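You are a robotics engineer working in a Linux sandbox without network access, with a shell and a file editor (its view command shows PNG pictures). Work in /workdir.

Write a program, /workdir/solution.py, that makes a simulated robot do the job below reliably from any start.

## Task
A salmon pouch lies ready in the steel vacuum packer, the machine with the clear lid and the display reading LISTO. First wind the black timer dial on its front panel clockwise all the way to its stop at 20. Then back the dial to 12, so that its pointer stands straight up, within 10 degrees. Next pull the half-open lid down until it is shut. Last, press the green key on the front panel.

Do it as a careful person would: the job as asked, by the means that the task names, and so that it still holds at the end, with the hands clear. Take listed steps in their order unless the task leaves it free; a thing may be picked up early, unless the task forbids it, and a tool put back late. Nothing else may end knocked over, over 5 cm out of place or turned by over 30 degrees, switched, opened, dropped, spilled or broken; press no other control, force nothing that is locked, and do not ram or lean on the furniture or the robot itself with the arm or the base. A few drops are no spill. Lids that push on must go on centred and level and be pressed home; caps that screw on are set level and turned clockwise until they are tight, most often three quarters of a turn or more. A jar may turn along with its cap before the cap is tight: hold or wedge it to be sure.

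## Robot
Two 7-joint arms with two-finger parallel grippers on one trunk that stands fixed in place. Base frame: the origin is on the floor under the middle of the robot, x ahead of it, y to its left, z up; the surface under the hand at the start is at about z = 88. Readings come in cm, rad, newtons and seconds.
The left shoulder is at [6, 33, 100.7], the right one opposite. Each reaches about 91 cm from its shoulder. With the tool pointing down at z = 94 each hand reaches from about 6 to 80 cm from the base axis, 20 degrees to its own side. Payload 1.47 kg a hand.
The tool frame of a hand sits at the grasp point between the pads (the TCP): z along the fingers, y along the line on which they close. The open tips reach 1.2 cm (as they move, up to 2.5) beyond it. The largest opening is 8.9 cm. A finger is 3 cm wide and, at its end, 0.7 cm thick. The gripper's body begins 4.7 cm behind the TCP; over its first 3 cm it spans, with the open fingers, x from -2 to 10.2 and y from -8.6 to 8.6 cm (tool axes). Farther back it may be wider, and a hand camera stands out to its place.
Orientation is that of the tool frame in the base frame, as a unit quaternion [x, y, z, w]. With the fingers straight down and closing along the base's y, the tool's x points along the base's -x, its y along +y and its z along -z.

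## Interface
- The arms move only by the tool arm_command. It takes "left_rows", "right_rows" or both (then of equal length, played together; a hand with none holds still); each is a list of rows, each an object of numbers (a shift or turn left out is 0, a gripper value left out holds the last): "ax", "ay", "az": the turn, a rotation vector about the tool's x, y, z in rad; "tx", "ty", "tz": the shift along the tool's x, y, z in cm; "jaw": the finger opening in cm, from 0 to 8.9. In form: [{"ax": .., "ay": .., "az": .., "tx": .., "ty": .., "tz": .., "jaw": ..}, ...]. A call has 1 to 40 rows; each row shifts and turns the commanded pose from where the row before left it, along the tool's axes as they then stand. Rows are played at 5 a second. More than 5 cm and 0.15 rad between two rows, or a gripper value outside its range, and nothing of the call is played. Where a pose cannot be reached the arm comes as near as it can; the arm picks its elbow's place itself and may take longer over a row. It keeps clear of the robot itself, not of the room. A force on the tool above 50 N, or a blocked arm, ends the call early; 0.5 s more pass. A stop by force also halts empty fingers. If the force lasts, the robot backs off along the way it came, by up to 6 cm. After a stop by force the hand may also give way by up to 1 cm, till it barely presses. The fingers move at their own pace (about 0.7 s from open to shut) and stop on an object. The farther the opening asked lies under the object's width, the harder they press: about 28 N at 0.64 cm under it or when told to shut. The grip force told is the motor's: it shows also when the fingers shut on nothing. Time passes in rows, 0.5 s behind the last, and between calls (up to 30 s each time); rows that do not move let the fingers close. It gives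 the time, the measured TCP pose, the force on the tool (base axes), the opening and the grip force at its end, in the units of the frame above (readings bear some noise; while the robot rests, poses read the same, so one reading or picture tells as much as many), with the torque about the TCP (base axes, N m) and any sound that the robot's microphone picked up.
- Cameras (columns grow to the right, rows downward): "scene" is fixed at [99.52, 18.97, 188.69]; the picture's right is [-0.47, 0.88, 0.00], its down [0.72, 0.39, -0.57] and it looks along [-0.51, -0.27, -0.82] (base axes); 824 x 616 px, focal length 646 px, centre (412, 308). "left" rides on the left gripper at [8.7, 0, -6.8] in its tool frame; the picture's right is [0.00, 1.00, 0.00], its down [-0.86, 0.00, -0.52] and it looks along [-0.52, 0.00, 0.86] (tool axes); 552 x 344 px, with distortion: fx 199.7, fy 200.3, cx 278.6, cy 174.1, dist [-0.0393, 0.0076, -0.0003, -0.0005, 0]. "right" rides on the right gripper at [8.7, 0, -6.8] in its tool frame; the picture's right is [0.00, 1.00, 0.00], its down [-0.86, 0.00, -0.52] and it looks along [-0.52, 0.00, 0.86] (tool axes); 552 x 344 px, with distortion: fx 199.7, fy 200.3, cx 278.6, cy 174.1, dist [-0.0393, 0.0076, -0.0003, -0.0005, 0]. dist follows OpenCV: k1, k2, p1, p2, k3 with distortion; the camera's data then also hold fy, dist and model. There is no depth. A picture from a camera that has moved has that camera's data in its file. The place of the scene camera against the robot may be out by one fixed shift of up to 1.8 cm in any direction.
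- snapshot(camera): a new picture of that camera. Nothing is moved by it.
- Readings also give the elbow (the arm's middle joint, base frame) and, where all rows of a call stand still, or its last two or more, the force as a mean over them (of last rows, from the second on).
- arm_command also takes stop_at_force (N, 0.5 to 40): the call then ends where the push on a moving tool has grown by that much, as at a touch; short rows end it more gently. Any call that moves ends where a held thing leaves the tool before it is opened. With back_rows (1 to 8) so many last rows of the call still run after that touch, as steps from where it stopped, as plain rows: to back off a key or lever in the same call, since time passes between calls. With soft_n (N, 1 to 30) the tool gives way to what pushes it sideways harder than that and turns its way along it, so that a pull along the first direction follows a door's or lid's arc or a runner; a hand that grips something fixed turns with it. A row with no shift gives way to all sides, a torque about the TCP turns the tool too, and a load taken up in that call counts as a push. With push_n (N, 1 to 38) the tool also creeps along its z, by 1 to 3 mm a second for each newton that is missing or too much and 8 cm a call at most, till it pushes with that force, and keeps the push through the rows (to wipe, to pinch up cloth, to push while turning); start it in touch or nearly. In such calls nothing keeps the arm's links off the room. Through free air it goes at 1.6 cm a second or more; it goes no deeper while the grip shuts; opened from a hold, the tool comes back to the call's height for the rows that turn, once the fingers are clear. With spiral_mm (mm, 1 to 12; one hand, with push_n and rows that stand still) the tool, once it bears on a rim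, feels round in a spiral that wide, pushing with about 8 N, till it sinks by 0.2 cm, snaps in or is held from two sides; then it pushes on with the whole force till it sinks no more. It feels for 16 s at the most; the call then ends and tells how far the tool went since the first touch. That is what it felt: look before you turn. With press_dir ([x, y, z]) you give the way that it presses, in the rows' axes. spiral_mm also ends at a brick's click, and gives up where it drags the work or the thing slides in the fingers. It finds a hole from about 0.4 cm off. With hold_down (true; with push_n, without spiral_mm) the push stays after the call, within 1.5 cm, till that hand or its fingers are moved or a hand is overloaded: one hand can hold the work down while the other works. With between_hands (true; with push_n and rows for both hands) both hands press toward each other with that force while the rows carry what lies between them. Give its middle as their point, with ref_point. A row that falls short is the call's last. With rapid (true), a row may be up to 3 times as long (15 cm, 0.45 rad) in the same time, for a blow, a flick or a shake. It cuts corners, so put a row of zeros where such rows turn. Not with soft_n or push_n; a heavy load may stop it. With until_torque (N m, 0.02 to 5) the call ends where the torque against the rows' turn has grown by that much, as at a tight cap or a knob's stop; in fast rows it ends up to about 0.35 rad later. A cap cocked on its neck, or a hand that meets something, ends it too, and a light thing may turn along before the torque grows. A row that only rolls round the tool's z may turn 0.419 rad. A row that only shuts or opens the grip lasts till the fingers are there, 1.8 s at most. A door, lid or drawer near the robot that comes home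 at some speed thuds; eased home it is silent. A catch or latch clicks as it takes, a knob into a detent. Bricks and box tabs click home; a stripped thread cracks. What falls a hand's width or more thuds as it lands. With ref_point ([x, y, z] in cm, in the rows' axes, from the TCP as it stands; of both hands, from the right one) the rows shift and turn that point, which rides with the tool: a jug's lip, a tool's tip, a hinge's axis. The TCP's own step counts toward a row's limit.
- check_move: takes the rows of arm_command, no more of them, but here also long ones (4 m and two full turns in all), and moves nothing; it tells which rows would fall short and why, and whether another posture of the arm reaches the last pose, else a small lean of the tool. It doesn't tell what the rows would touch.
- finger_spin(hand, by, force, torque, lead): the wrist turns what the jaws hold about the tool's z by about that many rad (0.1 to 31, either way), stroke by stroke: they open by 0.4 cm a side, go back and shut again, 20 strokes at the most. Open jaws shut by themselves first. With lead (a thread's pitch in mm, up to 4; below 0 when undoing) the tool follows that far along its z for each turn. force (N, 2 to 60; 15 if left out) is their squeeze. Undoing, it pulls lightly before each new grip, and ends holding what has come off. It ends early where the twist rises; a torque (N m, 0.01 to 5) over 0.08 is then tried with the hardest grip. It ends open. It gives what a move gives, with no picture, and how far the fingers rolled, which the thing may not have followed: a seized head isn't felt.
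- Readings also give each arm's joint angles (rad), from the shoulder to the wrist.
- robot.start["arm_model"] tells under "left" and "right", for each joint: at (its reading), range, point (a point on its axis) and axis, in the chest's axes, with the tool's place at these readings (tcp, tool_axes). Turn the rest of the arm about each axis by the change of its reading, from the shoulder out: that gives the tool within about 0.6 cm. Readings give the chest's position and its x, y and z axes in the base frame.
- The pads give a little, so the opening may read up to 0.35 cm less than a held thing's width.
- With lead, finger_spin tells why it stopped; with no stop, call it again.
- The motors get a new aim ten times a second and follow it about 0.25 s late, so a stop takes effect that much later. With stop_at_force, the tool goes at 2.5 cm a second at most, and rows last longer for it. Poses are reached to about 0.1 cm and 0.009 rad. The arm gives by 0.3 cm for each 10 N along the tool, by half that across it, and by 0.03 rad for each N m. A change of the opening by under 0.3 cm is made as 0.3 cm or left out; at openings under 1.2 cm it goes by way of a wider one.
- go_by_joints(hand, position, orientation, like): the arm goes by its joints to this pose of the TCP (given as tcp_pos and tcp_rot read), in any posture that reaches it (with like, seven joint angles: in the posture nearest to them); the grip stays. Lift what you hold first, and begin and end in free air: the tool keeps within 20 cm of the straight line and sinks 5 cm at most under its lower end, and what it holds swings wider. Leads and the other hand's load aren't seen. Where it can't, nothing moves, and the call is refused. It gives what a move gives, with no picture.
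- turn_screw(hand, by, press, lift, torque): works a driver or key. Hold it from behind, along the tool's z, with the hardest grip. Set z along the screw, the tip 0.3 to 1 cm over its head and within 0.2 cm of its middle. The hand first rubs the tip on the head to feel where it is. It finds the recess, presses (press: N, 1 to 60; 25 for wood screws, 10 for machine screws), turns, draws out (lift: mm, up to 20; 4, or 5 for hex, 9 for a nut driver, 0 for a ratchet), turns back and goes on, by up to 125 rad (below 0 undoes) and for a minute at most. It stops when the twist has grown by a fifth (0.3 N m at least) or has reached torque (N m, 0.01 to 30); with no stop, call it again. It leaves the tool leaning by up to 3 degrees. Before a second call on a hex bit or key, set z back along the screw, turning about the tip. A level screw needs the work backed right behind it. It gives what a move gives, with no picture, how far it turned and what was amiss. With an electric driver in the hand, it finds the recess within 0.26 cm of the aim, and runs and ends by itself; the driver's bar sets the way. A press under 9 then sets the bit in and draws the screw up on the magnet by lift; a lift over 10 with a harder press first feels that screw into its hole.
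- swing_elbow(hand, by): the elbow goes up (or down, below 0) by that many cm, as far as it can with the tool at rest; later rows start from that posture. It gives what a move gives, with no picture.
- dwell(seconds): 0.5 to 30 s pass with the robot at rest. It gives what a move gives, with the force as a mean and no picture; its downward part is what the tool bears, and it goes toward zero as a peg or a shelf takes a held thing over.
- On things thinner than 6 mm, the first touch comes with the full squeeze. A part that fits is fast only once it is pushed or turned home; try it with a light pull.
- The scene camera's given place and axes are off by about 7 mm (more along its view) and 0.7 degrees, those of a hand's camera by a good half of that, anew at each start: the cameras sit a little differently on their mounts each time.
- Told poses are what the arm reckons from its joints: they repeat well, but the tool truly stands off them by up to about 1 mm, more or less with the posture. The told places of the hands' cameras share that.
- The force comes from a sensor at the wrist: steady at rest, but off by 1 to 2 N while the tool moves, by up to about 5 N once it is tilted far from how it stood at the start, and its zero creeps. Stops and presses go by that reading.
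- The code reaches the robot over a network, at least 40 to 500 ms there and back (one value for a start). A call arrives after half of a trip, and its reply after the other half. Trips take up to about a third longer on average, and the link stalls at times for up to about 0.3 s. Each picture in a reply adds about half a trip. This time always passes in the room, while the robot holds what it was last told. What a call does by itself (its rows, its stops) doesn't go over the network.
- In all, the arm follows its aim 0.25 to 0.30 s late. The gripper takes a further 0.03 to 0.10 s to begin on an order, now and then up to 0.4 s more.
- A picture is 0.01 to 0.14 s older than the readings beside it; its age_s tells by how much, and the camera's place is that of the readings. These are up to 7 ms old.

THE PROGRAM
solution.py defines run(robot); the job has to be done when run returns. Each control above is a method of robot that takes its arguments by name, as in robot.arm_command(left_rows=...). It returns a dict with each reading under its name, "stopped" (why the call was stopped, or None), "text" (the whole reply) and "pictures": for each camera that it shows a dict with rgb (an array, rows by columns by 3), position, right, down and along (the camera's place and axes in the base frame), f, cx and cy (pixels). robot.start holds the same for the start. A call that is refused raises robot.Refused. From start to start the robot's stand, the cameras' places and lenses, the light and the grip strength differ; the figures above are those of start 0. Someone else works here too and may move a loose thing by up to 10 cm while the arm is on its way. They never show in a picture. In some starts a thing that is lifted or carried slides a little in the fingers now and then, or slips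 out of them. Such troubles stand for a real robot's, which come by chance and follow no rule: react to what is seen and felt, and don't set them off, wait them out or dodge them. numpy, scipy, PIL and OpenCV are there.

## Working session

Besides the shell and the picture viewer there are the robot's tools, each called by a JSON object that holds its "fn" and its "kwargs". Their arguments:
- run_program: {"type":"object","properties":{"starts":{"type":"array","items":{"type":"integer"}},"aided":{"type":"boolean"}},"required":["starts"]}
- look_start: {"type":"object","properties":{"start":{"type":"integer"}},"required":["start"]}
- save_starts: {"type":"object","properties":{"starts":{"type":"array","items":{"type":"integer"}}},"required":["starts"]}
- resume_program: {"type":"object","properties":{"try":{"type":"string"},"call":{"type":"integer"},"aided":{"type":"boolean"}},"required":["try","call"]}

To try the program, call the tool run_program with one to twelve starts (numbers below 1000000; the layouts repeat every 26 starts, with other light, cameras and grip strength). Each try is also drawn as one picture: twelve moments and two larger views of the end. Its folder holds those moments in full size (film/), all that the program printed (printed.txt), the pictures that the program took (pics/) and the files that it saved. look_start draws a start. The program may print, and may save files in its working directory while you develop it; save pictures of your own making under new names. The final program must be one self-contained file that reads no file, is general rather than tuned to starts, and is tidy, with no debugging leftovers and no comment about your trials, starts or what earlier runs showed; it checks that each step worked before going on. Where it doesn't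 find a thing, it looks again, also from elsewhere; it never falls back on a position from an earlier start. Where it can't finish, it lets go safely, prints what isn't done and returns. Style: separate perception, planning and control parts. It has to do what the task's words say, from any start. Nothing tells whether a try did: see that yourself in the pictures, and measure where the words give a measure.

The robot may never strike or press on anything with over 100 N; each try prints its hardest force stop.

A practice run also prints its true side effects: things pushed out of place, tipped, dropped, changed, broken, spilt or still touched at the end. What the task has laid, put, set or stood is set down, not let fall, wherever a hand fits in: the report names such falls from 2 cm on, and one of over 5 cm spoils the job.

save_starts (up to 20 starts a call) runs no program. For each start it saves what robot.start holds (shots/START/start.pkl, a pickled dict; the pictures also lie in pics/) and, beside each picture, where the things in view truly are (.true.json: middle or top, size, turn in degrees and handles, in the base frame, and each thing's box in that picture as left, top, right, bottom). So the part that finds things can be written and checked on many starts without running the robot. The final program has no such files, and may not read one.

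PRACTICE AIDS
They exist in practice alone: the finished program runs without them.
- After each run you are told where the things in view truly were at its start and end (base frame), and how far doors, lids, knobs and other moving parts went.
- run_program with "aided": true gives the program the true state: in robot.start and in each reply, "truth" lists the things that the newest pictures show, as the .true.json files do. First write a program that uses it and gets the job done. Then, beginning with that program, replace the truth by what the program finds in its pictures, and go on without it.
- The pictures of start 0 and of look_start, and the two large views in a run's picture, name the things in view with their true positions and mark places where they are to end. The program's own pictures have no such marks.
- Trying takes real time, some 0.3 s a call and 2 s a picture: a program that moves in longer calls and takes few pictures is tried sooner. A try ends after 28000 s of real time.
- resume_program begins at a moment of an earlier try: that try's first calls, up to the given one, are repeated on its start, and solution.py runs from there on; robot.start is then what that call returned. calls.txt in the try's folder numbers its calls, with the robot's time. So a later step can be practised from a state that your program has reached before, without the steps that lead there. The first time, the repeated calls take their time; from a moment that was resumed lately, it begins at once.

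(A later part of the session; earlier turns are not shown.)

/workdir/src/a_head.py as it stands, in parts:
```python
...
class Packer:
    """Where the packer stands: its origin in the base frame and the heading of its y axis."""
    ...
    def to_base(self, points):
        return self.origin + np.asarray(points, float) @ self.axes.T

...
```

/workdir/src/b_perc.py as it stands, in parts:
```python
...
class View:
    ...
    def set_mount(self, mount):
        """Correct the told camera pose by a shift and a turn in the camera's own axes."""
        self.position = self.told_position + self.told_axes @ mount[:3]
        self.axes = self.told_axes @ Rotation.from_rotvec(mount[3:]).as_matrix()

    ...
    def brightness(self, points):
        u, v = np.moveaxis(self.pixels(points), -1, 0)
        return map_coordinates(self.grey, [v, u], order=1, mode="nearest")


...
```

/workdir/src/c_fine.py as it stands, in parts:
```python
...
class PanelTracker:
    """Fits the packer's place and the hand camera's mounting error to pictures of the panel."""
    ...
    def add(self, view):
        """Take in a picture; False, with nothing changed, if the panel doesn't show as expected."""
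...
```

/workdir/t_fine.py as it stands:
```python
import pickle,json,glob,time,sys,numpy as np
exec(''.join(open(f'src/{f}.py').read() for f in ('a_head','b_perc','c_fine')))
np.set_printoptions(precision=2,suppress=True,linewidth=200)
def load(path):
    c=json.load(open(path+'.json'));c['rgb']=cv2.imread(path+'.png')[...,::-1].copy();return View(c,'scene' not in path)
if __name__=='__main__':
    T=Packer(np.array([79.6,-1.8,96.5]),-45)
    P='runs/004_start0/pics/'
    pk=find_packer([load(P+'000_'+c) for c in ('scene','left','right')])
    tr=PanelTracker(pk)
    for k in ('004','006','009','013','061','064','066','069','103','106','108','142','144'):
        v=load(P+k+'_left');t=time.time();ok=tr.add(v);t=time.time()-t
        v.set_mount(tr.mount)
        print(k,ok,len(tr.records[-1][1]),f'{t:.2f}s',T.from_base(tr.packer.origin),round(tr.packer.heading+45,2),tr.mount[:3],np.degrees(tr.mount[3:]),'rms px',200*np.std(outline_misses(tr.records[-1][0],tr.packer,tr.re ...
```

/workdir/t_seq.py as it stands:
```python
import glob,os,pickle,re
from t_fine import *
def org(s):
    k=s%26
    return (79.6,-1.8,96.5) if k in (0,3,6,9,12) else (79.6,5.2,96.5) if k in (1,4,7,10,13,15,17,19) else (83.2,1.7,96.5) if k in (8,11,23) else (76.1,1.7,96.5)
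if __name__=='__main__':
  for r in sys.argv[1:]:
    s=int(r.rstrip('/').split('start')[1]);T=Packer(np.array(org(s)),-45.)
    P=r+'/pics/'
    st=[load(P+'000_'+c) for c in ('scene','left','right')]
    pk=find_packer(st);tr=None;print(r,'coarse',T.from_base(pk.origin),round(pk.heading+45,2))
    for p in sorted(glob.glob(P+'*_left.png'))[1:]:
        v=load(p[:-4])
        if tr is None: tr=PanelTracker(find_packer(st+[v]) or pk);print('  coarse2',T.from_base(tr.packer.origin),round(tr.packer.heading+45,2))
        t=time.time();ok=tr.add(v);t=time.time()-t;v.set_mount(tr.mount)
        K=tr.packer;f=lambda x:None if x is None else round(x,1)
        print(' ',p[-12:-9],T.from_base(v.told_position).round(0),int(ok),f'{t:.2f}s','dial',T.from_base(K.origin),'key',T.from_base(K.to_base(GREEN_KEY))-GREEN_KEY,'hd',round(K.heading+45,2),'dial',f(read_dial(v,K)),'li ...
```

View /workdir/pics/m0.png

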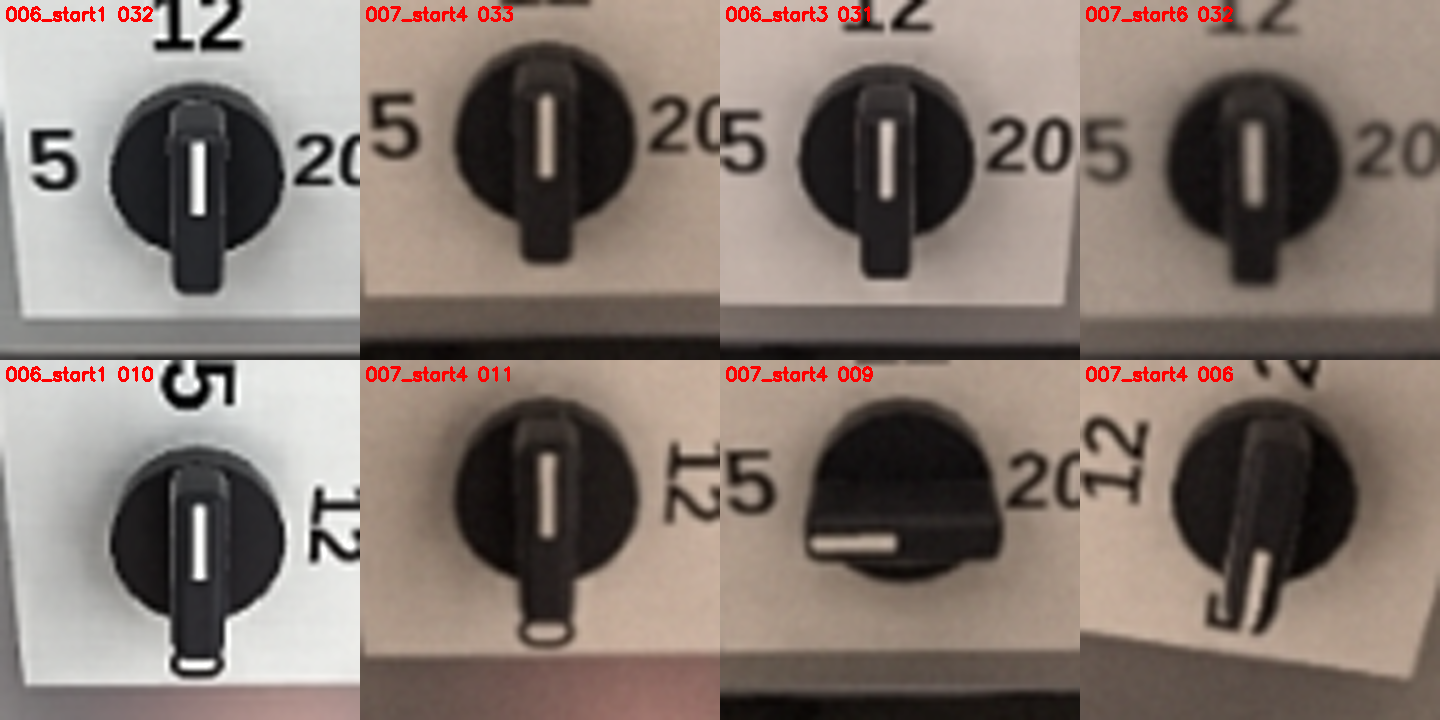

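```bash
cd /workdir && cat > t_ptr.py <<'EOF'
from t_seq import *
for r,ks in (('006_start1',('003','005','008','010','032')),('007_start4',('004','006','009','011','033')),('006_start3',('002','005','007','010','031')),('007_start6',('004','006','009','011','032')),('007_start2',('004','006','009','011','033')),('007_start11',('004','006','009','011','034'))):
    s=int(r.split('start')[1]);T=Packer(np.array(org(s)),-45.)
    tr=PanelTracker(T);V=[load(f'runs/{r}/pics/{k}_left') for k in ks]
    for v in V: tr.add(v)
    K=tr.packer
    v=V[2];v.set_mount(tr.mount)
    ys=np.arange(-3.6,-2.2,.02);xs=np.arange(-2.2,.8,.02)
    X,Y=np.meshgrid(xs,ys,indexing='ij');I=v.brightness(K.to_base(np.stack([X,Y,0*X],-1)))
    prof=I[(xs>-1.2)&(xs<-.4)].mean(0);sel=ys>-3.4;y=ys[sel][prof[sel].argmax()]
    line=I[:,np.argmin(abs(ys-y))];h=(line[(xs>-1.2)&(xs<-.4)].mean()+line[xs>.5].mean())/2
    i=np.argmin(abs(xs+.8));a=i;b=i
    while line[a]>h and a>0:a-=1
    while line[b]>h:b+=1
    v=V[4];v.set_mount(tr.mount);zs=np.arange(-.8,2.4,.02);l=v.brightness(K.to_base(np.stack([0*zs,0*zs+y,zs],-1)));on=zs[l>(l.max()+l.min())/2]
    print(r,'front y %.2f span %.2f %.2f'%(y,xs[a],xs[b]),'upright',on[[0,-1]])
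EOF
python3 t_ptr.py
```

```text
006_start1 front y -2.64 span -1.72 -0.12 upright [0.18 1.72]
007_start4 front y -2.58 span -1.72 -0.10 upright [0.12 1.72]
006_start3 front y -2.60 span -1.76 -0.12 upright [0.08 1.7 ]
007_start6 front y -2.70 span -2.20 -0.10 upright [0.22 1.84]
007_start2 front y -2.72 span -1.70 -0.10 upright [0.16 1.74]
007_start11 front y -2.62 span -2.20 -0.14 upright [0.08 1.74]
```

```bash
cd /workdir && cat > t_cone.py <<'EOF'
import numpy as np,kin
exec(''.join(open(f'src/{f}.py').read() for f in ('a_head','d_plan')))
np.set_printoptions(precision=2,suppress=True,linewidth=200)
m=kin.d['arm_model']['left'];print(np.array(m['range']).T)
P,R,pts=kin.fk(np.array(m['at']));print(P,pts,np.array(m['axis']))
for q in ([2.7,-1.7,-1.5,1.7,0,-.4,-.2],[3.1,-.7,-2,1.1,-1.1,.1,2.]):
    P,R,pts=kin.fk(np.array(q));print((pts-P)@R)
EOF
python3 t_cone.py; for r in runs/007_start2 runs/007_start4 runs/007_start11 runs/005_start8 runs/006_start1 runs/006_start3; do echo $r; grep -E "shut_lid|press_key|let_go" $r/printed.txt | grep -v snap | sed -E 's/ F \[[^]]*\] T \[[^]]*\]//' | cut -c1-150 | tail -22 | awk 'NR%2==1'; done
```

```text
[[-3.05 -2.02 -3.05 -0.05 -3.05 -1.66 -3.05]
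 [ 3.05  2.06  3.05  3.16  3.05  3.11  3.05]]
[ 32.73  33.01 123.  ] [[  6.    32.99 100.73]
 [  6.    32.99 100.73]
 [  5.81  56.19 118.62]
 [  8.67  53.52 122.12]
 [ 27.62  38.65 147.67]
 [ 27.62  38.65 147.67]
 [ 32.72  33.01 137.98]] [[ 0.    0.   -1.  ]
 [ 1.    0.01  0.  ]
 [ 0.01 -0.79 -0.61]
 [ 0.84  0.34 -0.43]
 [-0.54  0.6  -0.59]
 [ 0.74  0.67  0.  ]
 [-0.    0.    1.  ]]
[[-27.66   5.61 -72.13]
 [-27.66   5.61 -72.13]
 [  0.    -0.   -64.29]
 [ -1.37   0.27 -59.24]
 [ -7.45   1.51 -24.67]
 [ -7.45   1.51 -24.67]
 [  0.    -0.   -14.98]]
[[-14.27 -36.24 -75.21]
 [-14.27 -36.24 -75.21]
 [  1.44 -14.64 -63.17]
 [ -0.23 -16.07 -58.4 ]
 [  3.16  -6.91 -24.67]
 [  3.16  -6.91 -24.67]
 [  0.    -0.   -14.98]]
runs/007_start2
42.1 let_go/withdraw/set_jaw n=1 p [ 0.01 -4.09 -0.05] e [-0.  -0.1  0.2] w 2.99 q [ 2.5 -1.4 -1.9  1.8 -0.6 -0.5 -0.9]
47.1 shut_lid/look_at_lid/move n=13 p [ 15.03 -22.01  31.89] e [-0.   4.8  0.1] w 2.99 q [ 1.6 -0.7 -0.8  2.5  0.  -0.5 -0.5]
51.6 shut_lid/grip_handle/move n=2 p [15.09 -4.26 36.95] e [  0.2  -5.2 -89.9] w 4.99 q [ 2.7 -0.2 -1.9  1.6  0.8 -0.1  0.6]
57.1 shut_lid/pull_lid n=6 p [14.89 -1.75 31.52] e [ -0.1   1.2 -89.8] w 1.56 q [ 2.7 -0.6 -1.8  1.8  0.2 -0.4  0.8]
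60.7 shut_lid/pull_lid n=6 p [14.89 -4.17 21.02] e [  0.   13.2 -89.9] w 1.56 q [ 2.7 -1.  -1.7  2.  -0.2 -0.9  0.7]
67.1 shut_lid/pull_lid/creep n=27 p [14.91 -4.6  14.43] e [ -0.   19.  -89.9] w 1.56 q [ 2.8 -1.2 -1.8  2.  -0.5 -1.   0.7] stopped in row 21 (left ha
69.5 let_go/withdraw/move n=3 p [ 14.88 -13.06  11.66] e [  0.1  18.5 -89.9] w 5.04 q [ 2.6 -1.2 -1.9  2.3 -0.5 -1.2  0.7]
74.1 press_key/swing n=1 p [ 15.06 -24.01   7.97] e [0.1 0.1 0. ] w 8.89 q [ 2.4 -0.4 -2.1  2.7 -0.5 -1.2 -0.2]
77.8 press_key/move n=2 p [25.93 -4.65  0.1 ] e [-0.1  0.  -0. ] w 0.0 q [ 3.1 -1.2 -2.   2.1 -0.1 -1.2 -1. ]
82.9 press_key/withdraw/move n=2 p [25.91 -7.    0.07] e [-0.2  0.  -0. ] w 0.0 q [ 3.  -1.3 -1.9  2.2 -0.1 -1.2 -1.1]
runs/007_start4
44.0 let_go/withdraw/set_jaw n=1 p [-0.06 -4.14  0.02] e [0.  0.3 0.2] w 3.0 q [ 2.5 -1.6 -1.7  1.8 -0.6 -0.3 -1.1]
49.4 shut_lid/look_at_lid/move n=13 p [ 15.01 -22.01  31.95] e [-0.1  4.8 -0.3] w 3.0 q [ 1.6 -0.8 -1.   2.4 -0.  -0.4 -0.6]
54.7 shut_lid/grip_handle/move n=2 p [14.98 -4.32 36.86] e [  0.2  -4.9 -90. ] w 5.0 q [ 2.6 -0.3 -1.8  1.6  0.8 -0.   0.5]
60.6 shut_lid/pull_lid n=6 p [14.99 -1.67 31.52] e [  0.1   0.9 -89.9] w 1.55 q [ 2.7 -0.7 -1.6  1.7  0.5 -0.4  0.4]
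64.5 shut_lid/pull_lid n=6 p [14.99 -4.1  20.94] e [ -0.   12.9 -89.7] w 1.55 q [ 2.6 -1.4 -1.4  2.  -0.1 -0.7  0.2]
70.8 shut_lid/pull_lid/creep n=27 p [14.99 -4.5  14.52] e [  0.1  18.9 -89.8] w 1.55 q [ 2.7 -1.7 -1.5  2.  -0.4 -0.7  0.2] stopped in row 18 (left ha
73.4 let_go/withdraw/move n=3 p [ 14.88 -13.13  11.67] e [ -0.   18.4 -89.7] w 5.03 q [ 2.4 -1.7 -1.6  2.3 -0.5 -0.8  0.2]
78.4 press_key/swing n=1 p [ 15.1  -23.93   8.  ] e [ 0.   0.  -0.3] w 8.88 q [ 2.  -0.8 -1.8  2.7 -0.5 -0.9 -0.5]
84.0 press_key/move n=2 p [26.08 -4.64 -0.01] e [-0.   0.1  0.1] w 0.0 q [ 3.  -1.2 -2.1  2.1 -0.2 -1.1 -0.9]
90.5 press_key/withdraw/move n=2 p [26.18 -6.87 -0.03] e [-0.2 -0.3 -0.2] w 0.0 q [ 2.9 -1.1 -2.1  2.2 -0.2 -1.1 -0.8]
runs/007_start11
47.4 let_go/withdraw/set_jaw n=1 p [ 0.11 -3.92 -0.04] e [ 0.4 -0.3 -0. ] w 3.0 q [ 2.7 -1.6 -1.7  1.5 -0.6 -0.3 -1. ]
53.7 shut_lid/look_at_lid/move n=13 p [ 15.03 -21.91  32.03] e [ 0.1  4.9 -0.1] w 3.0 q [ 1.9 -0.7 -1.2  2.3 -0.  -0.5 -0.6]
60.8 shut_lid/grip_handle/move n=2 p [15.11 -4.29 37.  ] e [  0.   -5.  -90.3] w 4.99 q [ 3.1 -0.4 -2.3  1.4  0.6  0.   0.7]
67.1 shut_lid/pull_lid n=6 p [14.87 -1.87 31.43] e [  0.4   1.2 -89.8] w 1.56 q [ 3.  -0.6 -2.3  1.4 -0.7 -0.3  1.8]
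71.0 shut_lid/pull_lid n=6 p [14.87 -4.29 20.93] e [  0.3  13.2 -89.8] w 1.56 q [ 3.  -0.8 -2.3  1.6 -0.5 -0.8  1.4]
77.8 shut_lid/pull_lid/creep n=27 p [14.88 -4.7  14.44] e [  0.3  19.  -89.9] w 1.56 q [ 3.  -1.1 -2.1  1.6 -0.6 -0.9  1.1] stopped in row 21 (left ha
81.3 let_go/withdraw/move n=4 p [ 14.91 -13.11  11.49] e [  0.3  18.3 -89.9] w 5.04 q [ 2.8 -1.  -2.1  2.  -0.6 -1.1  1.1]
86.4 press_key/swing n=1 p [ 15.08 -24.06   7.99] e [-0.1  0.  -0. ] w 8.88 q [ 2.6 -0.4 -2.3  2.5 -0.6 -1.1 -0.1]
91.8 press_key/move n=2 p [26.04 -4.67 -0.06] e [-0.1  0.  -0. ] w 0.0 q [ 3.1 -1.2 -2.   1.9 -0.2 -1.  -0.9]
98.0 press_key/withdraw/move n=2 p [26.03 -6.95 -0.06] e [-0.1  0.  -0. ] w 0.0 q [ 3.  -1.3 -1.9  2.  -0.2 -1.  -1.1]
runs/005_start8
53.6 let_go/withdraw/set_jaw n=1 p [ 0.1  -3.99  0.14] e [-0.1  0.  -0. ] w 3.0 q [ 2.6 -1.7 -1.6  1.6 -0.3 -0.3 -1.3]
60.3 shut_lid/look_at_lid/move n=13 p [ 15.1  -21.98  31.99] e [0.2 4.8 0.2] w 3.0 q [ 1.9 -0.8 -1.1  2.3  0.2 -0.5 -0.9]
65.9 shut_lid/grip_handle/move n=2 p [15.03 -4.17 36.78] e [  0.1  -5.3 -89.9] w 5.01 q [ 3.1 -0.4 -2.3  1.4  0.6  0.   0.7]
72.0 shut_lid/pull_lid n=6 p [14.96 -1.79 31.55] e [  0.3   1.3 -90. ] w 1.57 q [ 3.  -0.6 -2.3  1.4 -0.7 -0.3  1.8]
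76.0 shut_lid/pull_lid n=6 p [14.96 -4.23 21.07] e [  0.4  13.2 -89.9] w 1.57 q [ 3.  -0.8 -2.3  1.6 -0.5 -0.8  1.4]
83.0 shut_lid/pull_lid/creep n=21 p [14.93 -4.62 14.47] e [  0.5  19.2 -90. ] w 1.57 q [ 2.9 -1.2 -2.1  1.6 -0.6 -0.9  1.1] stopped in row 21 (left ha
85.7 let_go/withdraw/move n=3 p [ 15.08 -13.12  11.56] e [ -0.   18.5 -90.1] w 5.04 q [ 2.7 -1.1 -2.1  2.  -0.6 -1.1  1.1]
90.3 shut_lid/look_at_lid/move n=1 p [ 14.94 -23.96   8.01] e [ 0.1  0.  -0.3] w 8.88 q [ 2.6 -0.5 -2.3  2.5 -0.6 -1.1 -0.1]
95.2 press_key/move n=7 p [ 25.99 -10.42  -0.03] e [-0.1  0.1 -0.1] w 0.0 q [ 3.  -1.1 -2.1  2.1 -0.2 -1.1 -0.8]
103.2 press_key n=25 p [25.97 -6.03  0.06] e [0.2 0.1 0.3] w 0.0 q [ 3.  -1.3 -1.9  1.9 -0.2 -1.  -1.1] a touch in row 18; it went on from row 23 hear
106.8 press_key/move n=7 p [ 14.99 -24.01   8.02] e [ 0.1 -0.  -0.2] w 8.88 q [ 2.2 -1.1 -1.7  2.6 -0.3 -0.8 -0.9]
runs/006_start1
41.0 let_go/withdraw/set_jaw n=1 p [ 0.16 -4.12  0.05] e [-0.3 -0.5  0.2] w 3.0 q [-0.7  1.6  1.4  1.8 -0.4 -0.3 -1.2]
45.9 shut_lid/look_at_lid/move n=13 p [ 14.98 -21.93  31.95] e [-0.   4.7  0.1] w 3.0 q [-1.5  0.8  2.2  2.4  0.2 -0.4 -0.8]
51.0 shut_lid/grip_handle/move n=2 p [14.94 -4.35 36.98] e [  0.1  -5.  -89.9] w 5.02 q [-0.5  0.3  1.2  1.6  0.9  0.   0.4]
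56.8 shut_lid/pull_lid n=6 p [15.14 -1.73 31.49] e [ -0.    1.  -89.8] w 1.55 q [-0.5  0.7  1.6  1.6  0.6 -0.4  0.2]
60.7 shut_lid/pull_lid n=6 p [15.12 -4.14 20.95] e [  0.   13.2 -89.9] w 1.55 q [-0.5  1.4  1.7  2.  -0.  -0.7  0.1]
67.0 shut_lid/pull_lid/creep n=27 p [15.13 -4.55 14.53] e [ -0.   19.  -89.9] w 1.55 q [-0.5  1.7  1.7  2.  -0.4 -0.7  0.1] stopped in row 20 (left ha
69.6 let_go/withdraw/move n=3 p [ 15.05 -13.05  11.65] e [ -0.   18.3 -90. ] w 5.05 q [-0.8  1.8  1.6  2.3 -0.4 -0.8  0.1]
75.1 press_key/swing n=0 p [ 14.99 -24.04   7.96] e [0.1 0.1 0. ] w 8.88 q [-1.2  1.3  1.6  2.8 -0.1 -0.8 -1.2]
79.0 press_key/move n=2 p [26.04 -4.72 -0.08] e [ 0.1 -0.2 -0.3] w 0.0 q [-0.3  1.5  1.4  2.1 -0.2 -1.  -1.3]
84.5 press_key/withdraw/move n=2 p [25.99 -6.99 -0.01] e [ 0.1 -0.3 -0.3] w 0.0 q [-0.3  1.4  1.4  2.2 -0.2 -1.1 -1.3]
runs/006_start3
39.1 let_go/withdraw/set_jaw n=1 p [-0.04 -4.11 -0.03] e [-0.2 -0.2  0. ] w 3.01 q [-0.5  1.6  1.4  1.7 -0.3 -0.4 -1.3]
43.8 shut_lid/look_at_lid/move n=13 p [ 14.92 -21.96  31.97] e [ 0.   4.7 -0. ] w 3.01 q [-1.2  0.8  2.1  2.3  0.4 -0.6 -1. ]
48.6 shut_lid/grip_handle/move n=2 p [14.98 -4.25 36.92] e [ -0.1  -5.  -89.8] w 4.99 q [ 0.1  0.3  0.7  1.4  0.7 -0.   0.6]
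54.1 shut_lid/pull_lid n=6 p [15.09 -1.74 31.54] e [  0.2   1.1 -89.9] w 1.57 q [-0.1  0.7  1.2  1.5  0.5 -0.4  0.5]
57.6 shut_lid/pull_lid n=6 p [15.08 -4.19 21.03] e [  0.3  13.2 -90. ] w 1.57 q [-0.3  1.2  1.5  1.8 -0.2 -0.8  0.5]
63.8 shut_lid/pull_lid/creep n=27 p [15.1  -4.62 14.44] e [  0.5  18.8 -90. ] w 1.57 q [-0.2  1.4  1.4  1.8 -0.5 -0.9  0.5] stopped in row 20 (left ha
66.4 let_go/withdraw/move n=4 p [ 15.13 -13.12  11.62] e [  0.4  18.1 -90.1] w 5.04 q [-0.5  1.4  1.4  2.1 -0.5 -1.   0.5]
71.2 press_key/swing n=0 p [ 14.98 -24.04   8.03] e [0.1 0.  0. ] w 8.88 q [-0.8  0.8  1.4  2.6 -0.3 -1.  -0.7]
75.0 press_key/move n=2 p [25.97 -4.67  0.  ] e [ 0.  -0.1 -0.3] w 0.0 q [ 0.1  1.2  1.1  1.9 -0.1 -1.1 -0.9]
80.2 press_key/withdraw/move n=2 p [26.04 -6.92  0.05] e [-0.  -0.1  0.1] w 0.0 q [ 0.   1.2  1.   2.  -0.1 -1.1 -0.9]
```

```bash
cd /workdir && python3 -c "
import cv2,numpy as np
a=[cv2.resize(cv2.imread(p),None,fx=1.5,fy=1.5,interpolation=cv2.INTER_CUBIC) for p in ('runs/007_start2/pics/035_left.png','runs/007_start2/pics/038_left.png','runs/007_start2/pics/053_left.png','runs/004_start0/pics/098_left.png')]
cv2.imwrite('pics/m0.png',np.vstack([np.hstack(a[:2]),np.hstack(a[2:])]))"; ls runs/007_start2/film
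```

```text
00_0s.png
01_6s.png
02_20s.png
03_26s.png
04_32s.png
05_38s.png
06_50s.png
07_57s.png
08_62s.png
09_68s.png
10_82s.png
11_85s.png
```

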